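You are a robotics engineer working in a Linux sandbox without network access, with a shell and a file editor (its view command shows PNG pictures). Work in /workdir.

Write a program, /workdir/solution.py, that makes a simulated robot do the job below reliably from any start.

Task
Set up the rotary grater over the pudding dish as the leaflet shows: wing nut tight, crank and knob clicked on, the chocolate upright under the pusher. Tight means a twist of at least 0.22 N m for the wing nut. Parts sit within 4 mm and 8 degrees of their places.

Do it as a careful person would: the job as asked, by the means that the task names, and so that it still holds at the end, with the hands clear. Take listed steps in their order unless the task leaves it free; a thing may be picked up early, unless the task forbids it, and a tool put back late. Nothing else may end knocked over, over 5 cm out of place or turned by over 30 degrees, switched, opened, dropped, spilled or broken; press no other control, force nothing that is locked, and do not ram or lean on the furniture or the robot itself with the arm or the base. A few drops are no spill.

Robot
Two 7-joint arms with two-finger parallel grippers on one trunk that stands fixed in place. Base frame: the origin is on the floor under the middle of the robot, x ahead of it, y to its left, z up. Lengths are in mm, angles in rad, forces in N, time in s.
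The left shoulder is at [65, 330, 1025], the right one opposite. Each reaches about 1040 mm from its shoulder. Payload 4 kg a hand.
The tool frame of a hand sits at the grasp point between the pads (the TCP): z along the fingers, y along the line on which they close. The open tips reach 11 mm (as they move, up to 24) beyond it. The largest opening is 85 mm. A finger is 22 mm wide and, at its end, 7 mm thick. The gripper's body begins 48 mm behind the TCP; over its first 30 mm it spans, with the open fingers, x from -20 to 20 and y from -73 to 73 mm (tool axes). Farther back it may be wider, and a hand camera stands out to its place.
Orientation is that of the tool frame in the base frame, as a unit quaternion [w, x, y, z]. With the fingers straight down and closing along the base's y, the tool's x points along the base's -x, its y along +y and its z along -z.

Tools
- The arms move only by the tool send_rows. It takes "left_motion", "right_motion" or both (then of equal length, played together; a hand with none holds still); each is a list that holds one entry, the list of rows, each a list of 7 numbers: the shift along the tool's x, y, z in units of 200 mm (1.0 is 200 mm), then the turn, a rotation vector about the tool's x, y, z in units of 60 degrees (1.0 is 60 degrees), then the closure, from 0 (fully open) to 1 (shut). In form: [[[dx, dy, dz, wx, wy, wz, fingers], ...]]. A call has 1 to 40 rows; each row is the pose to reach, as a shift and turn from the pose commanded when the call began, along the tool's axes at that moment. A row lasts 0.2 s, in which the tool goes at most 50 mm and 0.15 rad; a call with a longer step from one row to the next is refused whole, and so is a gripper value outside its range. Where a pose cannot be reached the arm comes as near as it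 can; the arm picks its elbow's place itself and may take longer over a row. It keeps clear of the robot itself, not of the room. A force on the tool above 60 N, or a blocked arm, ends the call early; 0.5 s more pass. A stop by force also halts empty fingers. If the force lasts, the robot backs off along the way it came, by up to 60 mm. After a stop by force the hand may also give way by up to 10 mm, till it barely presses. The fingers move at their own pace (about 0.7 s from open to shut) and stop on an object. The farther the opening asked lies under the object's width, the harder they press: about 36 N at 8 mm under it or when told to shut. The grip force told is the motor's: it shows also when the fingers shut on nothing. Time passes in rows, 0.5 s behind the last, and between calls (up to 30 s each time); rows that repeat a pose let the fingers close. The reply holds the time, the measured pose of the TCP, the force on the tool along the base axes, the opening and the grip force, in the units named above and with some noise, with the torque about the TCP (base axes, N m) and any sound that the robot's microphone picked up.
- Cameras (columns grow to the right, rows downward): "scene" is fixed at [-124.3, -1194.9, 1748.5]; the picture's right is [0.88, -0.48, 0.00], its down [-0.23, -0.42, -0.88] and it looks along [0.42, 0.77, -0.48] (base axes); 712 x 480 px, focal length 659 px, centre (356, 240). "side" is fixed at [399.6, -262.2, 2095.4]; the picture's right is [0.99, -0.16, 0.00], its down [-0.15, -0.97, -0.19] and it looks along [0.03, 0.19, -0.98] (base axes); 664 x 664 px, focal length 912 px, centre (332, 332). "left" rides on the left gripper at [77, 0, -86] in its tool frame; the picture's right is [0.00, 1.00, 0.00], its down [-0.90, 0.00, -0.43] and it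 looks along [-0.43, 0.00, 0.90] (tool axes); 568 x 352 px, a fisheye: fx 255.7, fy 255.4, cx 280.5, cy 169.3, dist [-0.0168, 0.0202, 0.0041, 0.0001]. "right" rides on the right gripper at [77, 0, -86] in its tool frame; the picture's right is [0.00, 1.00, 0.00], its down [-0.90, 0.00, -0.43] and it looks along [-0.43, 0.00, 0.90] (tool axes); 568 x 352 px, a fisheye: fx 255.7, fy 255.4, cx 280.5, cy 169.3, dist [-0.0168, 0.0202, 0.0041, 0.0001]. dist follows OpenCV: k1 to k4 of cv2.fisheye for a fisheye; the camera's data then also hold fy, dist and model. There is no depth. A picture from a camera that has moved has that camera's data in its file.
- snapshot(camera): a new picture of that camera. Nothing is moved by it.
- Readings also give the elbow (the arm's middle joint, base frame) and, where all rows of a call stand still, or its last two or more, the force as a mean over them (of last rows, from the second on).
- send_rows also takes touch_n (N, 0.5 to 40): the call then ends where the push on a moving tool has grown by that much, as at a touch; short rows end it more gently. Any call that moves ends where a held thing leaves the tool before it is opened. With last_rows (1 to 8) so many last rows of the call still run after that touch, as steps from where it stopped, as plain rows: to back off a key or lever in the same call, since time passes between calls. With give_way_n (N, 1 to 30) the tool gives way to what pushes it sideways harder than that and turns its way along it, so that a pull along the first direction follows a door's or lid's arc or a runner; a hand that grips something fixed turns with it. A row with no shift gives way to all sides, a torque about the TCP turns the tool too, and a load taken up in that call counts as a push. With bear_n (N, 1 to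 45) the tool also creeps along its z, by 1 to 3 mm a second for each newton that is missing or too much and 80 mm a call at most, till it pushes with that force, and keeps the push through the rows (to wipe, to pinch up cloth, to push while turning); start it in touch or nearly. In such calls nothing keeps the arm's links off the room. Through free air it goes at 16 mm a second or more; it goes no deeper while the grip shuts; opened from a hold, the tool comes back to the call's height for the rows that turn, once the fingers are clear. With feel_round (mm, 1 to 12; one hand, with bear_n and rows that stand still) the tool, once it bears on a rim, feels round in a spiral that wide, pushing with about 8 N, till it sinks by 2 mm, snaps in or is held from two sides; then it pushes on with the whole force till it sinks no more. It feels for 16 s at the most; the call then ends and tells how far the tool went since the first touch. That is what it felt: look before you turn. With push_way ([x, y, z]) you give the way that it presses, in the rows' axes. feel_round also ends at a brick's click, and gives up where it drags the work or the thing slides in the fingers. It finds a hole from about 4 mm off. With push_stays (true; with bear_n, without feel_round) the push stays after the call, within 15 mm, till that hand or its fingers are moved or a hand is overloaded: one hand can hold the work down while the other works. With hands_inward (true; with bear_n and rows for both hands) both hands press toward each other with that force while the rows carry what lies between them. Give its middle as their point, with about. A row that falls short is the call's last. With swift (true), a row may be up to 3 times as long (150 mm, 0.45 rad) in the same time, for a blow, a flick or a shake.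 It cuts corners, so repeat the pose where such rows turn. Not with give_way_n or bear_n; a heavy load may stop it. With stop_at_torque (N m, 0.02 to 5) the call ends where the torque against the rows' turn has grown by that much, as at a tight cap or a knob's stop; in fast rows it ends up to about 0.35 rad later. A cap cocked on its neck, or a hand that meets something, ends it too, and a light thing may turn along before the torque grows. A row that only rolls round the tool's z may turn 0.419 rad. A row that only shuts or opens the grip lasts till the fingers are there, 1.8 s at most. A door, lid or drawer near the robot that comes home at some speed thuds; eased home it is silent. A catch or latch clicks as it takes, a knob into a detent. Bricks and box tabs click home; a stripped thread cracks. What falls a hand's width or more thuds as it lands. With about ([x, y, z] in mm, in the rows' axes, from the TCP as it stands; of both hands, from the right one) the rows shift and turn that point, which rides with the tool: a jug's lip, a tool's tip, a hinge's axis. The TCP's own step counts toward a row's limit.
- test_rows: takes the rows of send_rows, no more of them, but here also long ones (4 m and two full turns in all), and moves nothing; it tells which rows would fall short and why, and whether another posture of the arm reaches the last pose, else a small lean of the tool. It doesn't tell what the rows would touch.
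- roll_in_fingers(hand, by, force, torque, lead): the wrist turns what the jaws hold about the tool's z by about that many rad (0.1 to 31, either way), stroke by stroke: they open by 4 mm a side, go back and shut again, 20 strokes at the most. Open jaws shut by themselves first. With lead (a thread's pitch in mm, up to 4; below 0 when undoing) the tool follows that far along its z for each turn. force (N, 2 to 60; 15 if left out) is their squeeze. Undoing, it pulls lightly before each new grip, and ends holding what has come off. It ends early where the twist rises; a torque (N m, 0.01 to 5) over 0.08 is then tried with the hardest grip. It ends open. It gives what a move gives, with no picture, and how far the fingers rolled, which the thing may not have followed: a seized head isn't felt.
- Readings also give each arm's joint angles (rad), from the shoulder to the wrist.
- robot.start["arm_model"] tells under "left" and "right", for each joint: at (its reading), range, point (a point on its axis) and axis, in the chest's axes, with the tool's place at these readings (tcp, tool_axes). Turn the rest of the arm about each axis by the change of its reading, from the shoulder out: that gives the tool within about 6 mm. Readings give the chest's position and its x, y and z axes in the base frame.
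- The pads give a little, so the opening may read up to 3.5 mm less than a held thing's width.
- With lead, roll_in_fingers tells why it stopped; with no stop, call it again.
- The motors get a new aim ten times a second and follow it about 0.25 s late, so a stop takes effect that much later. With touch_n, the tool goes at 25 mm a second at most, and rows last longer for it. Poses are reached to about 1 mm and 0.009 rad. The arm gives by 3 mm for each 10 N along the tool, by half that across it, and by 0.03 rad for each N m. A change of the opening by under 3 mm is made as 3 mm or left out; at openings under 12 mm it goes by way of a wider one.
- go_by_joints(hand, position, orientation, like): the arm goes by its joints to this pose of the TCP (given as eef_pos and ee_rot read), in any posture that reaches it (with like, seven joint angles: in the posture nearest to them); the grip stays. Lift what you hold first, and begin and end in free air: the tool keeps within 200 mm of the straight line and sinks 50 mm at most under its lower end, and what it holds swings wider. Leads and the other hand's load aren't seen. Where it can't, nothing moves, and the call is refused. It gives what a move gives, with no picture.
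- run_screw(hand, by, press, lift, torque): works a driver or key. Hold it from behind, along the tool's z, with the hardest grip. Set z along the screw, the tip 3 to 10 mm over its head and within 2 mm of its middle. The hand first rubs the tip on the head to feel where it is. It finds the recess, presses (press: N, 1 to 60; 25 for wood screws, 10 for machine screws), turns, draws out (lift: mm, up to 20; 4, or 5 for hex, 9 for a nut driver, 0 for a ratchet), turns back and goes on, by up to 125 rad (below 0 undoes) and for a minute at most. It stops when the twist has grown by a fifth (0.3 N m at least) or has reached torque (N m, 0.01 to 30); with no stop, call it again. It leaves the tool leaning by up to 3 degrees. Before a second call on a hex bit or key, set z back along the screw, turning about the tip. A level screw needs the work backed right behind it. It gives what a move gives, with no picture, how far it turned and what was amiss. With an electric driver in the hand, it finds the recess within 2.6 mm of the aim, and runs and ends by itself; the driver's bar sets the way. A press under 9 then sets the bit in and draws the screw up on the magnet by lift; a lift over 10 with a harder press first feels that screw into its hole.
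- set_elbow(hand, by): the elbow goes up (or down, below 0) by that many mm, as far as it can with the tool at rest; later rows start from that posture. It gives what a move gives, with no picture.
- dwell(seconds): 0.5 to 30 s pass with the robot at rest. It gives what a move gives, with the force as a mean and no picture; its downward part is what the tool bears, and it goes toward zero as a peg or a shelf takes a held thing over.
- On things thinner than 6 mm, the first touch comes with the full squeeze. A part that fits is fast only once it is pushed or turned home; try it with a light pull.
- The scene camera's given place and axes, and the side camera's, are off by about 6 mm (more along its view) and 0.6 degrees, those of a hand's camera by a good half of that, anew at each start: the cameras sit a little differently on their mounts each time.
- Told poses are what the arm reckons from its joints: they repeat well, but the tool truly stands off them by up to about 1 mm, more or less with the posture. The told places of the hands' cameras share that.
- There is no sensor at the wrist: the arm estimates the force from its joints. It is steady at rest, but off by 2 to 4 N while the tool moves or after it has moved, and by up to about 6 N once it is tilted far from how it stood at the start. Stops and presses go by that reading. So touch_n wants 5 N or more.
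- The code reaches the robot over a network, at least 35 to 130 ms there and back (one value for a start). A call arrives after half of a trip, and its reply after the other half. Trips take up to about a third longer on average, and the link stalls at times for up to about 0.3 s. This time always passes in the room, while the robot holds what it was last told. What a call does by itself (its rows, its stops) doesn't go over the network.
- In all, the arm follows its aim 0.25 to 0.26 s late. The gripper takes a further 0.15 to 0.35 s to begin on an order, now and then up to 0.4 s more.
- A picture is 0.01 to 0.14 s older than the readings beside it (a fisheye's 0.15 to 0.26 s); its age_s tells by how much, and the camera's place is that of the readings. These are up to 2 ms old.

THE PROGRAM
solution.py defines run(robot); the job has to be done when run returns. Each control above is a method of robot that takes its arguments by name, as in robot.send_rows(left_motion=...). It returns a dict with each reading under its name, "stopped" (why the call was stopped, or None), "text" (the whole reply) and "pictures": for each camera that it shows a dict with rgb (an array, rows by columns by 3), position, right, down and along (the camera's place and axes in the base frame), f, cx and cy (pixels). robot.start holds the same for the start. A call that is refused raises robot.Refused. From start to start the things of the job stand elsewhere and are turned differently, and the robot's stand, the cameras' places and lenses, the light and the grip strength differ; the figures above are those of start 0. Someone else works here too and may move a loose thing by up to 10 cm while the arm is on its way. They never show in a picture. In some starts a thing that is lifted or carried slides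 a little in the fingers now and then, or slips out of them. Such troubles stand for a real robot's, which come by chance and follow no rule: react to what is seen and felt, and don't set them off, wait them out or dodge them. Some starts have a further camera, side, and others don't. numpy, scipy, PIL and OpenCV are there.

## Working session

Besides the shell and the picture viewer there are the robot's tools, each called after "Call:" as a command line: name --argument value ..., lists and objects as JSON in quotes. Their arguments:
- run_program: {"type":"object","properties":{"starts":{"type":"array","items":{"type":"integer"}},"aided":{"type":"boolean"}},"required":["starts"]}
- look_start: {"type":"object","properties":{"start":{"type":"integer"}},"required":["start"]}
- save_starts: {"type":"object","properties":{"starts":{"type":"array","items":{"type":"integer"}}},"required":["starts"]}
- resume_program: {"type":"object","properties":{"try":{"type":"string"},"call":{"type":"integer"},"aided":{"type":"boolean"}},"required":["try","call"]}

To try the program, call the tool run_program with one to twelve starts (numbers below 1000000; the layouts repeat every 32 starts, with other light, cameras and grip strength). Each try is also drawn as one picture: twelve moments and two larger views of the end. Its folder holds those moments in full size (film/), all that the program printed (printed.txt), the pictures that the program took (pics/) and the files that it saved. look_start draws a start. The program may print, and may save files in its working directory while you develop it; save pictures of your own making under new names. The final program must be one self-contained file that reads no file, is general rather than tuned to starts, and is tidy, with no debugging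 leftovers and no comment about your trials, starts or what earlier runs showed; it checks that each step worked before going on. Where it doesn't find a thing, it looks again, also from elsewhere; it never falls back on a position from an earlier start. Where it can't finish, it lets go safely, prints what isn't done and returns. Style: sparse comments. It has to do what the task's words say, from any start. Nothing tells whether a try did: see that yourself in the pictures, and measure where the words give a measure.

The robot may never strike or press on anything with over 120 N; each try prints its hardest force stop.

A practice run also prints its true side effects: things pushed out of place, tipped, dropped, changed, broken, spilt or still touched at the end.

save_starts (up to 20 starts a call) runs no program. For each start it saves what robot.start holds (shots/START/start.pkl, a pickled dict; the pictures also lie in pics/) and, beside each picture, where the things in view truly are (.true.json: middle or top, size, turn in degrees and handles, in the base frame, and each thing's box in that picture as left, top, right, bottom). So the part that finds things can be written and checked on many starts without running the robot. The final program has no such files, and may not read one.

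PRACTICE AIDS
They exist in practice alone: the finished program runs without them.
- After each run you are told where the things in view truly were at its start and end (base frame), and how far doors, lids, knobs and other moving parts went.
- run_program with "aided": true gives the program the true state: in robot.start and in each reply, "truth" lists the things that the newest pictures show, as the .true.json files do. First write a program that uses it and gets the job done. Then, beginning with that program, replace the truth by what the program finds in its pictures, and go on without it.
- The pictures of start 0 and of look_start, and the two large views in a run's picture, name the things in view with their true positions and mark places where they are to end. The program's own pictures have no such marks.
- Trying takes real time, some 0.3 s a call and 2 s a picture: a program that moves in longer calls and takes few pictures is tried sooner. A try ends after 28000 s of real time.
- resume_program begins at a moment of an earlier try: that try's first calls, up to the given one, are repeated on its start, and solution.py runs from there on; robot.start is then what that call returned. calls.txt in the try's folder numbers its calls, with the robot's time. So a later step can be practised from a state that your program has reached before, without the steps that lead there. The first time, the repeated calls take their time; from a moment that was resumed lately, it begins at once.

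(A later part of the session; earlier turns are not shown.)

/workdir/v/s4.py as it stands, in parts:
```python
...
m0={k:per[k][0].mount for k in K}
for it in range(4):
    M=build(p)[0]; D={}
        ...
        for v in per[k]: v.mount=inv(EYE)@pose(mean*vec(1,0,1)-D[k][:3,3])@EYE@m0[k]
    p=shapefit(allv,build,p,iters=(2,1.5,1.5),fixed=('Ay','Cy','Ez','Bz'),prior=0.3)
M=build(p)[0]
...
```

View /workdir/v/a.png

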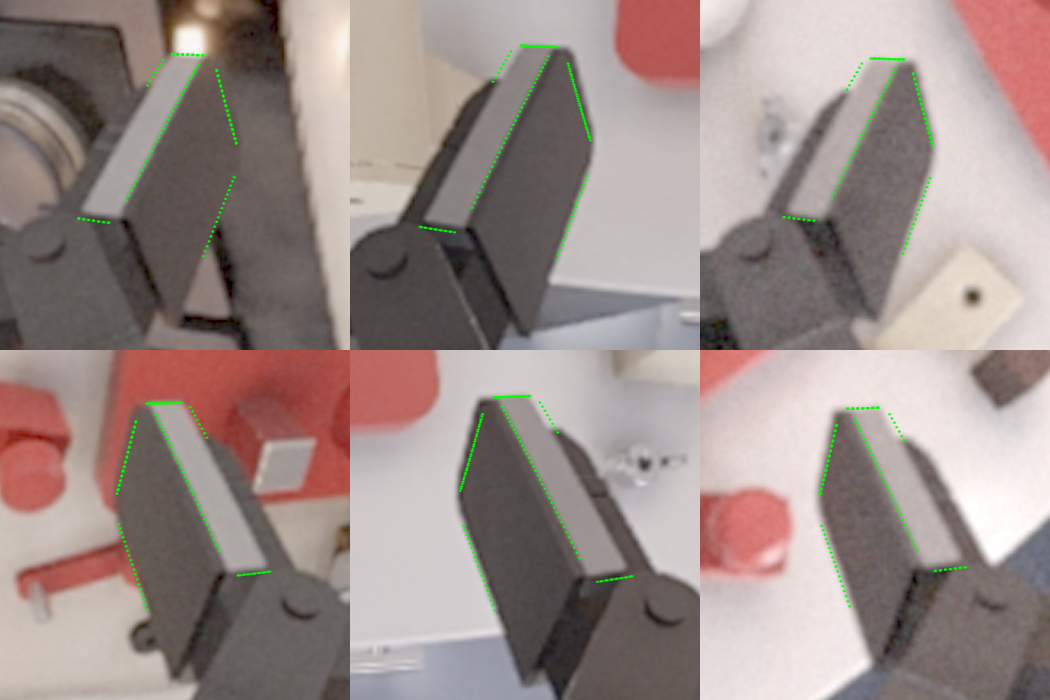

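```bash
cd /workdir && sed -i "s/p=shapefit(allv,build,p,iters=(2,1.5,1.5),fixed=('Ay','Cy','Ez','Bz'),prior=0.3)/p=shapefit(allv,build,p,iters=(4,3,2,1.5,1.5),fixed=('Ez','Bz'),prior=2)/; s/for it in range(4)/for it in range(5)/" v/s4.py && ./py v/s4.py | tail -31
```

```text
mean [ 0.36  0.37 -0.23] std [0.39 0.62 0.6 ]
n 16941 med 0.17 {'Ay': 49.04, 'Az': 7.06, 'By': 44.16, 'Bz': 6.5, 'Cy': 41.1, 'Cz': 6.88, 'Dy': 42.81, 'Dz': 10.42, 'Ey': 42.76, 'Ez': -29.0, 'Fy': 44.11, 'Fz': -27.09, 'Gy': 49.75, 'Gz': -27.19}
mean [ 0.    0.37 -0.  ] std [0.39 0.62 0.59]
n 16941 med 0.17 {'Ay': 49.04, 'Az': 7.07, 'By': 44.16, 'Bz': 6.5, 'Cy': 41.1, 'Cz': 6.87, 'Dy': 42.81, 'Dz': 10.45, 'Ey': 42.76, 'Ez': -29.0, 'Fy': 44.11, 'Fz': -27.09, 'Gy': 49.75, 'Gz': -27.17}
mean [ 0.01  0.37 -0.01] std [0.39 0.62 0.6 ]
n 16941 med 0.17 {'Ay': 49.04, 'Az': 7.06, 'By': 44.16, 'Bz': 6.5, 'Cy': 41.11, 'Cz': 6.88, 'Dy': 42.82, 'Dz': 10.44, 'Ey': 42.76, 'Ez': -29.0, 'Fy': 44.11, 'Fz': -27.09, 'Gy': 49.76, 'Gz': -27.18}
mean [ 0.01  0.37 -0.01] std [0.39 0.62 0.59]
n 16941 med 0.17 {'Ay': 49.04, 'Az': 7.06, 'By': 44.16, 'Bz': 6.5, 'Cy': 41.11, 'Cz': 6.88, 'Dy': 42.82, 'Dz': 10.46, 'Ey': 42.75, 'Ez': -29.0, 'Fy': 44.11, 'Fz': -27.09, 'Gy': 49.77, 'Gz': -27.17}
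0 [-1.45 -2.03  0.31] 0.98 [-0.34 -0.12  0.41] single std [0.02 0.03 0.06] base [-0.25 -0.63  0.18]
0 [ 0.91 -1.7  -6.37] 0.99 [ 0.1   0.05 -0.08] single std [0.01 0.   0.01] base 
2 [ 2.44 -0.45  1.94] 0.97 [-0.08  0.19 -0.14] single std [0.02 0.01 0.06] base [ 0.39 -1.22 -0.74]
2 [ 6.26 -1.56 -2.87] 0.99 [-0.23  0.12  0.27] single std [0.01 0.01 0.01] base 
6 [-3.85 -1.61  4.34] 0.94 [ 0.28 -0.05 -0.45] single std [0.39 0.27 0.78] base [0.19 0.34 0.98]
6 [ 2.09  1.47 -0.43] 1.0 [-0.16 -0.05  0.01] single std [0.01 0.   0.01] base 
9 [-1.36  2.18  0.59] 0.97 [0.19 0.12 0.06] single std [0.02 0.02 0.07] base [-0.36 -0.43  0.26]
9 [-1.86  1.01  8.75] 1.0 [ 0.12 -0.23  0.  ] single std [0.01 0.01 0.02] base 
11 [ 0.61 -0.73 -6.55] 0.97 [ 0.39 -0.02  0.14] single std [0.01 0.02 0.05] base [ 0.85 -0.52  0.1 ]
11 [ 5.4   0.76 -4.52] 1.0 [ 0.04 -0.04  0.11] single std [0.02 0.01 0.01] base 
13 [ 2.58  0.08 -0.09] 0.96 [ 0.11 -0.17  0.08] single std [0.01 0.02 0.05] base [ 0.17 -0.21  0.03]
13 [ 3.41 -0.33 -1.03] 1.0 [-0.15 -0.08  0.15] single std [0.01 0.02 0.  ] base 
18 [-0.56 -0.85  3.7 ] 0.95 [ 0.27 -0.16 -0.23] single std [0.07 0.05 0.23] base [-0.56  1.11 -0.25]
23 [-0.43 -0.47  0.27] 0.98 [ 0.25 -0.32  0.01] single std [0.02 0.04 0.08] base [-0.27 -0.68  1.05]
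23 [ 5.79 -2.77 -5.93] 0.54 [ 0.12  0.02 -0.01] single std [4.92 0.63 7.85] base 
26 [ 1.56 -2.26 -1.47] 0.96 [0.1  0.05 0.07] single std [0.01 0.02 0.04] base [-0.07 -0.4  -0.42]
26 [-0.11  0.62 -2.98] 0.96 [ 0.14  0.15 -0.27] single std [0.02 0.01 0.01] base 
28 [ 1.12  0.98 -1.12] 0.97 [0.17 0.06 0.25] single std [0.01 0.03 0.06] base [-0.03 -1.46 -0.88]
28 [ 3.39  0.83 -0.87] 0.97 [-0.08 -0.17  0.27] single std [0.01 0.01 0.05] base 
29 [-1.94  0.15  4.47] 0.97 [-0.22 -0.01 -0.04] single std [0.04 0.02 0.09] base [-0.37 -0.28 -0.05]
29 [ 2.69  1.4  -7.28] 1.0 [ 0.08 -0.15  0.17] single std [0.01 0.   0.  ] base 
3 [0.27 2.44 1.21] 0.95 [ 0.26 -0.02  0.15] single std [0.04 0.04 0.09] base [0.3  0.03 0.58]
3 [ 0.38 -0.85 -8.55] 0.98 [ 0.21  0.05 -0.07] single std [0.   0.02 0.02] base 
```

View /workdir/v/a.png

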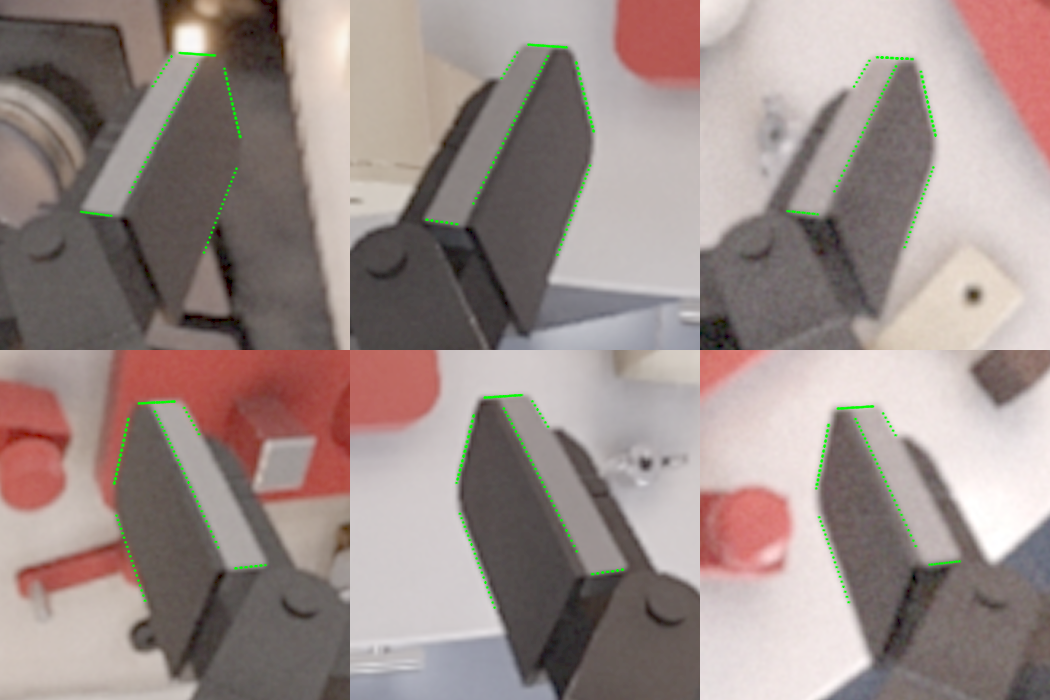

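```bash
cd /workdir; ls; ls src; wc -l src/*
```

```text
crop.py
dev.py
e1.py
lay.py
m1.py
m2.py
m3.py
m4.py
m5.py
mkp.sh
mont.py
p1.py
p10.py
p11.py
p12.py
p13.py
p14.py
p15.py
p16.py
p2.py
p3.py
p4.py
p5.py
p6.py
p7.py
p8.py
p9.py
pics
plib.py
py
runs
shots
simw.py
solution.py
src
start0
v
xlib.py
a_geom.py
b_view.py
c_parts.py
d_see.py
e_kin.py
f_room.py
g_arm.py
h_plan.py
i_cell.py
  148 src/a_geom.py
  104 src/b_view.py
  118 src/c_parts.py
   76 src/d_see.py
   80 src/e_kin.py
  184 src/f_room.py
   71 src/g_arm.py
  197 src/h_plan.py
   90 src/i_cell.py
 1068 total
```

```bash
cd /workdir; cat src/a_geom.py src/b_view.py src/c_parts.py
```

```text
from collections import namedtuple
from functools import cache, cached_property

import numpy as np
import cv2
from scipy import ndimage
from scipy.spatial import cKDTree
from scipy.spatial.distance import cdist
from scipy.spatial.transform import Rotation

EX, EY, EZ = np.eye(3)


# ---------------------------------------------------------------- poses

def vec(*v):
    return np.array(v, float)


def unit(v):
    return v / (np.linalg.norm(v, axis=-1, keepdims=True) + 1e-12)


def rot(v):
    return cv2.Rodrigues(np.asarray(v, float))[0]


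def rotvec(R):
    return Rotation.from_matrix(R[:3, :3]).as_rotvec()


def pose(p=(0, 0, 0), R=None):
    T = np.eye(4)
    T[:3, 3] = p
    if R is not None:
        T[:3, :3] = R
    return T


def shift(x=0, y=0, z=0):
    return pose((x, y, z))


def turn(axis, degrees):
    return pose(R=rot(axis * np.radians(degrees)))


def inv(T):
    return pose(-T[:3, :3].T @ T[:3, 3], T[:3, :3].T)


def apply(T, P):
    return np.asarray(P, float) @ T[:3, :3].T + T[:3, 3]


def moved(T, d):
    return pose(T[:3, 3] + d, T[:3, :3])


def heading(v):
    return np.degrees(np.arctan2(v[1], v[0]))


def angle(a, b):
    return np.degrees(np.arccos(np.clip(unit(a) @ unit(b), -1, 1)))


def wrap(degrees, period=360):
    return (degrees + period / 2) % period - period / 2


def gap(A, B):
    """Distance (mm) and turn (degrees) between two poses."""
    return np.linalg.norm(A[:3, 3] - B[:3, 3]), np.degrees(np.linalg.norm(rotvec(inv(A) @ B)))


# ---------------------------------------------------------------- meshes

class Mesh:
    """Triangles, and the edges that a picture may show, each with the normals of its two faces."""

    def __init__(self, tris, edges, normals):
        self.tris, self.edges, self.normals = tris, edges, normals

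    def __add__(self, other):
        return Mesh(*(np.concatenate([getattr(self, k), getattr(other, k)]) for k in ("tris", "edges", "normals")))

    def at(self, T):
        return Mesh(apply(T, self.tris), apply(T, self.edges), self.normals @ T[:3, :3].T)


def circle(r, n=24):
    a = np.arange(n) * 2 * np.pi / n
    return r * np.c_[np.cos(a), np.sin(a)]


def rect(w, d, r=0):
    corners = np.array([[1, 1], [-1, 1], [-1, -1], [1, -1]]) * vec(w / 2 - r, d / 2 - r)
    if not r:
        return corners
    arcs = circle(r, 20)
    return np.array([c + arcs[(5 * i + k) % 20] for i, c in enumerate(corners) for k in range(6)])


def loft(*levels):
    """Solid through (outline, z) levels that run up its outside and down its inside."""
    rings = [np.c_[o, np.full(len(o), z)] for o, z in levels]
    V = np.array([0 * rings[0] + rings[0].mean(0), *rings, 0 * rings[-1] + rings[-1].mean(0)])
    a, b = V[:-1], V[1:]
    a2, b2 = np.roll(a, -1, 1), np.roll(b, -1, 1)
    N = unit(np.cross(b2 - a, b - a2))
    tris = np.concatenate([np.stack([a, a2, b2], 2)[1:].reshape(-1, 3, 3),
                           np.stack([a, b2, b], 2)[:-1].reshape(-1, 3, 3)])
    edges = np.concatenate([np.stack([b[:-1], b2[:-1]], 2), np.stack([a, b], 2)[1:-1]]).reshape(-1, 2, 3)
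    normals = np.concatenate([np.stack([N[:-1], N[1:]], 2), np.stack([np.roll(N, 1, 1), N], 2)[1:-1]]).reshape(-1, 2, 3)
    real = (normals[:, 0] * normals[:, 1]).sum(1) < 0.9999
    return Mesh(tris, edges[real], normals[real])


def lathe(*profile, n=24):
    return loft(*((circle(r, n), z) for r, z in profile))


def box(w, d, z0, z1, r=0):
    return loft((rect(w, d, r), z0), (rect(w, d, r), z1))


def rim(r, z, n=24):
    """The edge of a hole in a face that looks along z."""
    P = np.c_[circle(r, n), np.full(n, z)]
    Q = np.roll(P, -1, 0)
    inward = -unit((P + Q) * vec(1, 1, 0))
    return Mesh(np.zeros((0, 3, 3)), np.stack([P, Q], 1), np.stack([0 * P + EZ, 0.5 * inward + 0.87 * EZ * 0.9], 1))


def hidden(P, tris, eye, slack=0.7):
    """Which points lie behind the triangles, seen from the eye."""
    t = tris - eye
    n = np.cross(t[:, 1] - t[:, 0], t[:, 2] - t[:, 0])
    h = (n * t[:, 0]).sum(1)
    t, n, h = t[h < -1e-6], n[h < -1e-6], h[h < -1e-6]
    D = (P - eye).astype(np.float32)
    far = np.linalg.norm(D, axis=1, keepdims=True)
    D = D / far
    inside = np.ones((len(P), len(t)), bool)
    for k in range(3):
        inside &= D @ unit(np.cross(t[:, k], t[:, (k + 1) % 3])).T.astype(np.float32) < 0
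    return (inside & ((D * (far - slack)) @ n.T.astype(np.float32) < h)).any(1)


# ---------------------------------------------------------------- pictures

class View:
    """A picture with its camera; `mount` corrects the told camera pose, `screen` is the hand before it."""

    def __init__(self, pic, mount=None, screen=None):
        self.pic, self.screen = pic, screen
        R = np.c_[pic["right"], pic["down"], pic["along"]]
        self.told = pose(pic["position"], Rotation.from_matrix(R).as_matrix())
        self.mount = np.eye(4) if mount is None else mount
        self.rgb = pic["rgb"].astype(np.float32)
        r, g, b = self.rgb.transpose(2, 0, 1)
        light = cv2.GaussianBlur((r + g + b) / 3, (0, 0), 0.6)
        tint = [cv2.GaussianBlur(c, (0, 0), 0.8) for c in (1.2 * (r - g), 2.0 * (g - b))]
        self.channels = np.dstack([light, *tint]) * (100 / np.percentile(light[light > 8], 75))

    @property
    def T(self):
        return self.told @ self.mount

    def pixels(self, C):
        """Picture coordinates of points in the camera's frame."""
        p = self.pic
        x, y, z = np.moveaxis(C, -1, 0)
        if p.get("model") == "fisheye":
            r = np.hypot(x, y) + 1e-9
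            t = np.arctan2(r, z)
            k, t2 = p["dist"], t * t
            scale = t * (1 + t2 * (k[0] + t2 * (k[1] + t2 * (k[2] + t2 * k[3])))) / r
        else:
            scale = 1 / np.maximum(z, 1e-3)
        return np.stack([p["cx"] + p["f"] * x * scale, p["cy"] + p.get("fy", p["f"]) * y * scale], -1)

    def project(self, P):
        return self.pixels(apply(inv(self.T), P))

    def shows(self, uv, margin=4):
        h, w = self.rgb.shape[:2]
        u, v = uv[..., 0], uv[..., 1]
        ok = (u > margin) & (u < w - 1 - margin) & (v > margin) & (v < h - 1 - margin)
        if self.pic.get("model") == "fisheye":
            ok &= np.hypot(u - self.pic["cx"], v - self.pic["cy"]) < 0.47 * w - margin
        return ok

    @cached_property
    def behind_hand(self):
        mask = np.zeros(self.rgb.shape[:2], np.uint8)
        for corners in self.project(self.screen):
            cv2.fillConvexPoly(mask, corners.round().astype(np.int32), 1)
        return cv2.dilate(mask, np.ones((9, 9), np.uint8))

    def sees(self, uv):
        """Which places of the picture show what lies beyond the hand."""
        return self.shows(uv) & (self.sample(self.behind_hand, uv) == 0)

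    def sample(self, image, uv):
        uv = uv.astype(np.float32)
        return cv2.remap(image, uv[..., 0], uv[..., 1], cv2.INTER_LINEAR, borderMode=cv2.BORDER_REPLICATE)

    def edge_points(self, mesh, T, screens=(), step=2.5):
        """Visible edge points of the mesh at T: edge index, place along it, picture normal, is it an outline."""
        M = inv(self.T) @ T
        eye = inv(M)[:3, 3]
        sight = unit(eye - mesh.edges.mean(1))
        facing = (mesh.normals * sight[:, None]).sum(2)
        outline = (facing[:, 0] > 0) != (facing[:, 1] > 0)
        crease = (facing.min(1) > 0) & ((mesh.normals[:, 0] * mesh.normals[:, 1]).sum(1) < 0.8)
        idx = np.flatnonzero(outline | crease)
        ends = self.pixels(apply(M, mesh.edges[idx]))
        total = np.r_[0, np.cumsum(np.minimum(np.linalg.norm(ends[:, 1] - ends[:, 0], axis=1), 600))]
        at = np.arange(step / 2, total[-1], step)
        k = np.searchsorted(total, at) - 1
        idx, s = idx[k], ((at - total[k]) / np.diff(total)[k])[:, None]
        a, b = mesh.edges[idx, 0], mesh.edges[idx, 1]
        P = a + s * (b - a)
        uv = self.pixels(apply(M, P))
        way = unit(self.pixels(apply(M, P + 0.2 * unit(b - a))) - uv)
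        normal = np.c_[way[:, 1], -way[:, 0]]
        out = unit(mesh.normals[idx].sum(1))
        normal *= np.sign(((self.pixels(apply(M, P + 0.2 * out)) - uv) * normal).sum(1) + 1e-12)[:, None]
        keep = self.shows(uv)
        if keep.any():
            keep &= ~hidden(P + 0.15 * out, mesh.tris, eye)
        for tris in screens:
            if keep.any():
                keep &= ~hidden(apply(T, P), tris, self.T[:3, 3])
        return idx[keep], s[keep], normal[keep], outline[idx[keep]]

    def find_edges(self, uv, normal, reach):
        """Offset along each normal of the likeliest edge, and its strength."""
        steps = np.arange(-reach - 1, reach + 1.01, 0.5)
        line = uv[:, None] + steps[None, :, None] * normal[:, None]
        side = np.c_[-normal[:, 1], normal[:, 0]][:, None]
        profile = sum(self.sample(self.channels, line + k * side) for k in (-1, 0, 1)) / 3
        slope = np.linalg.norm(profile[:, 2:] - profile[:, :-2], axis=2)
        mid = slope[:, 1:-1]
        peak = (mid >= slope[:, :-2]) & (mid >= slope[:, 2:])
        best = (peak * mid / (mid + 8) * np.exp(-0.5 * (steps[2:-2] / (0.7 * reach)) ** 2)).argmax(1)
        i = np.arange(len(uv))
        a, b, c = slope[i, best], slope[i, best + 1], slope[i, best + 2]
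        fine = np.clip(0.5 * (a - c) / np.minimum(a - 2 * b + c, -1e-6), -0.5, 0.5)
        return steps[2:-2][best] + 0.5 * fine, b * peak[i, best]


# ---------------------------------------------------------------- the parts (mm; each goes into its place along its -z)

COUNTER = 900
PLATE = 18
POST, STUD, RECESS = shift(29.7, 16, PLATE), shift(29.7, -42.2, PLATE), shift(-37.2, 15.3, PLATE)
AXLE = shift(z=89.7) @ turn(EY, 90)


def base_mesh():
    stud = lathe((2.9, -1), (2.9, 22.6), (2, 24.6), n=12)
    return (box(180, 124, 1.8, PLATE, 14) + box(22, 22, -1, 35).at(POST) + stud.at(STUD) + rim(24.8, 0, 32).at(RECESS))


def housing_mesh():
    barrel = lathe((24, 27), (24, -28), (28, -28), (28, 32.7), (6.1, 32.7), (6.1, 27), n=32).at(AXLE)
    outer, inner = rect(42.2, 37.2), rect(33.8, 28.8)
    neck = loft((outer, 108), (outer, 126), (rect(39.8, 34.8), 130), (inner, 130), (inner, 113))
    tab = box(27, 60, 0, 6.6).at(shift(y=-41.7)) + rim(3.7, 6.6, 12).at(shift(y=-58.2))
    return box(32, 32, 0, 63.5) + barrel + neck + tab


def nut_mesh():
    outline = np.array([[7.4, 4], [15, 6], [17, 8], [17, 16.7], [15, 18.7], [11, 18.7], [9, 16.7], [7.4, 11.3]])
    wing = loft((outline, -1.7), (outline, 1.7)).at(turn(EX, 90))
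    return lathe((3.1, 0), (8, 0), (8, 11.3), (3.1, 11.3), (3.1, 0), n=16) + wing + wing.at(turn(EZ, 180))


def crank_mesh():
    hub = lathe((12.5, 0), (12.5, 17.3), (11, 18.8))
    return hub + box(60, 15.2, 0, 7, 6).at(shift(30)) + lathe((4, 6), (4, 30), n=12).at(shift(52))


def hopper_mesh():
    outer, inner = rect(47.3, 42.3), rect(33.5, 28.5)
    return loft((inner, 12), (outer * 0.84, 12), (outer * 0.84, 0), (outer, 0), (outer, 40), (inner, 40), (inner, 12))


MESH = {
    "base": base_mesh(),
    "housing": housing_mesh(),
    "washer": lathe((3.45, 0), (10.8, 0), (10.8, 7.8), (3.45, 7.8), (3.45, 0)),
    "nut": nut_mesh(),
    "dish": lathe((24, 0), (24, 10), (28.7, 22), (28.7, 37), (26.8, 37), (26.8, 30.5)),
    "drum": lathe((4.5, 0), (4.5, 22.5), (21.5, 22.5), (23, 24), (23, 78), (26.3, 78), (26.3, 96), (21, 96), (21, 78)),
    "rest": box(48, 48, 0, 13),
    "crank": crank_mesh(),
    "knob": lathe((4.6, 12), (4.6, 0), (10.3, 0), (10.3, 24), (12.3, 30), (12.3, 33), (10, 35)),
    "hopper": hopper_mesh(),
    "chocolate": box(22.2, 22.2, 0, 30),
    "pusher": box(31.2, 26.6, 0, 36) + lathe((7, 35), (7, 42.7), (12.6, 42.7), (12.6, 53), (9.2, 56)),
}


def surface_points(mesh, spacing=4):
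    points = []
    for a, b, c in mesh.tris:
        n = int(max(np.linalg.norm(b - a), np.linalg.norm(c - a)) / spacing * 1.5) + 1
        i, j = np.triu_indices(n + 1)
        points.append(a + np.outer(i, b - a) / n + np.outer(n - j, c - a) / n)
    points = np.concatenate(points)
    return points[np.unique(np.round(points / spacing), axis=0, return_index=True)[1]]


CLOUD = {name: surface_points(mesh) for name, mesh in MESH.items()}


def cloud(at):
    return np.concatenate([np.zeros((1, 3))] + [apply(T, CLOUD[name]) for name, T in at.items()])


# ---------------------------------------------------------------- the hand (tool frame)

DOWN = turn(EY, 180)


def tip_reach(opening):
    return 11 + 0.945 * (np.sqrt(57.1 ** 2 - (opening / 2 - 4.9) ** 2) - 43)


@cache
def hand_boxes(opening):
    """(low corner, high corner) of the boxes that enclose the hand, the fingers first."""
    tip, y = tip_reach(opening), opening / 2
    knuckle, knee = 62 + 0.15 * opening, 62 + 0.3 * opening
    side = [((-11, y, tip - 38), (11, y + 7.5, tip)),
            ((-16, y, tip - 52), (16, y + 31, tip - 38)),
            ((-20, y / 2, -50), (20, (y + 31 + knuckle) / 2, tip - 52)),
            ((-20, 0, -knee - 8), (20, knuckle, -50))]
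    mirrored = [((a[0], -b[1], a[2]), (b[0], -a[1], b[2])) for a, b in side]
    body = [((-20, -40, -100), (20, 40, -48)), ((-39, -25, -310), (39, 25, -100)), ((-25, -39, -310), (25, 39, -100)),
            ((-56, -17, -123), (-30, 17, -81)), ((60, -17, -118), (101, 17, -79)), ((38, -46, -163), (83, 46, -139))]
    return np.array([b for pair in zip(side, mirrored) for b in pair] + body, float)


def hand_screen(opening):
    """Triangles of what the hand hides from its own camera."""
    boxes = hand_boxes(opening)[:9] + np.array([[-1.2], [1.2]])
    return np.concatenate([box(*(b - a)[:2], a[2], b[2]).at(shift(*(a + b)[:2] / 2)).tris for a, b in boxes])


def hand_clearance(T, opening, points):
    """Distance of the nearest point from the hand at T; the fingers may come 3 mm nearer than the rest."""
    P = apply(inv(T), points)
    P = P[(np.abs(P[:, 0] - 22) < 95) & (np.abs(P[:, 1]) < 100) & (P[:, 2] < 40)].astype(np.float32)
    if not len(P):
        return 15
    boxes = hand_boxes(opening).astype(np.float32)
    out = np.maximum(boxes[:, :1] - P, P - boxes[:, 1:])
    free = np.sqrt((np.maximum(out, 0) ** 2).sum(2).min(1))
    return min(15, np.where(free > 0, free + 3 * (np.arange(len(free)) < 2), -5).min())


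@cache
def hand_corners(opening):
    boxes = hand_boxes(opening)
    return np.stack([boxes[:, k, range(3)] for k in np.ndindex(2, 2, 2)], 1)
```

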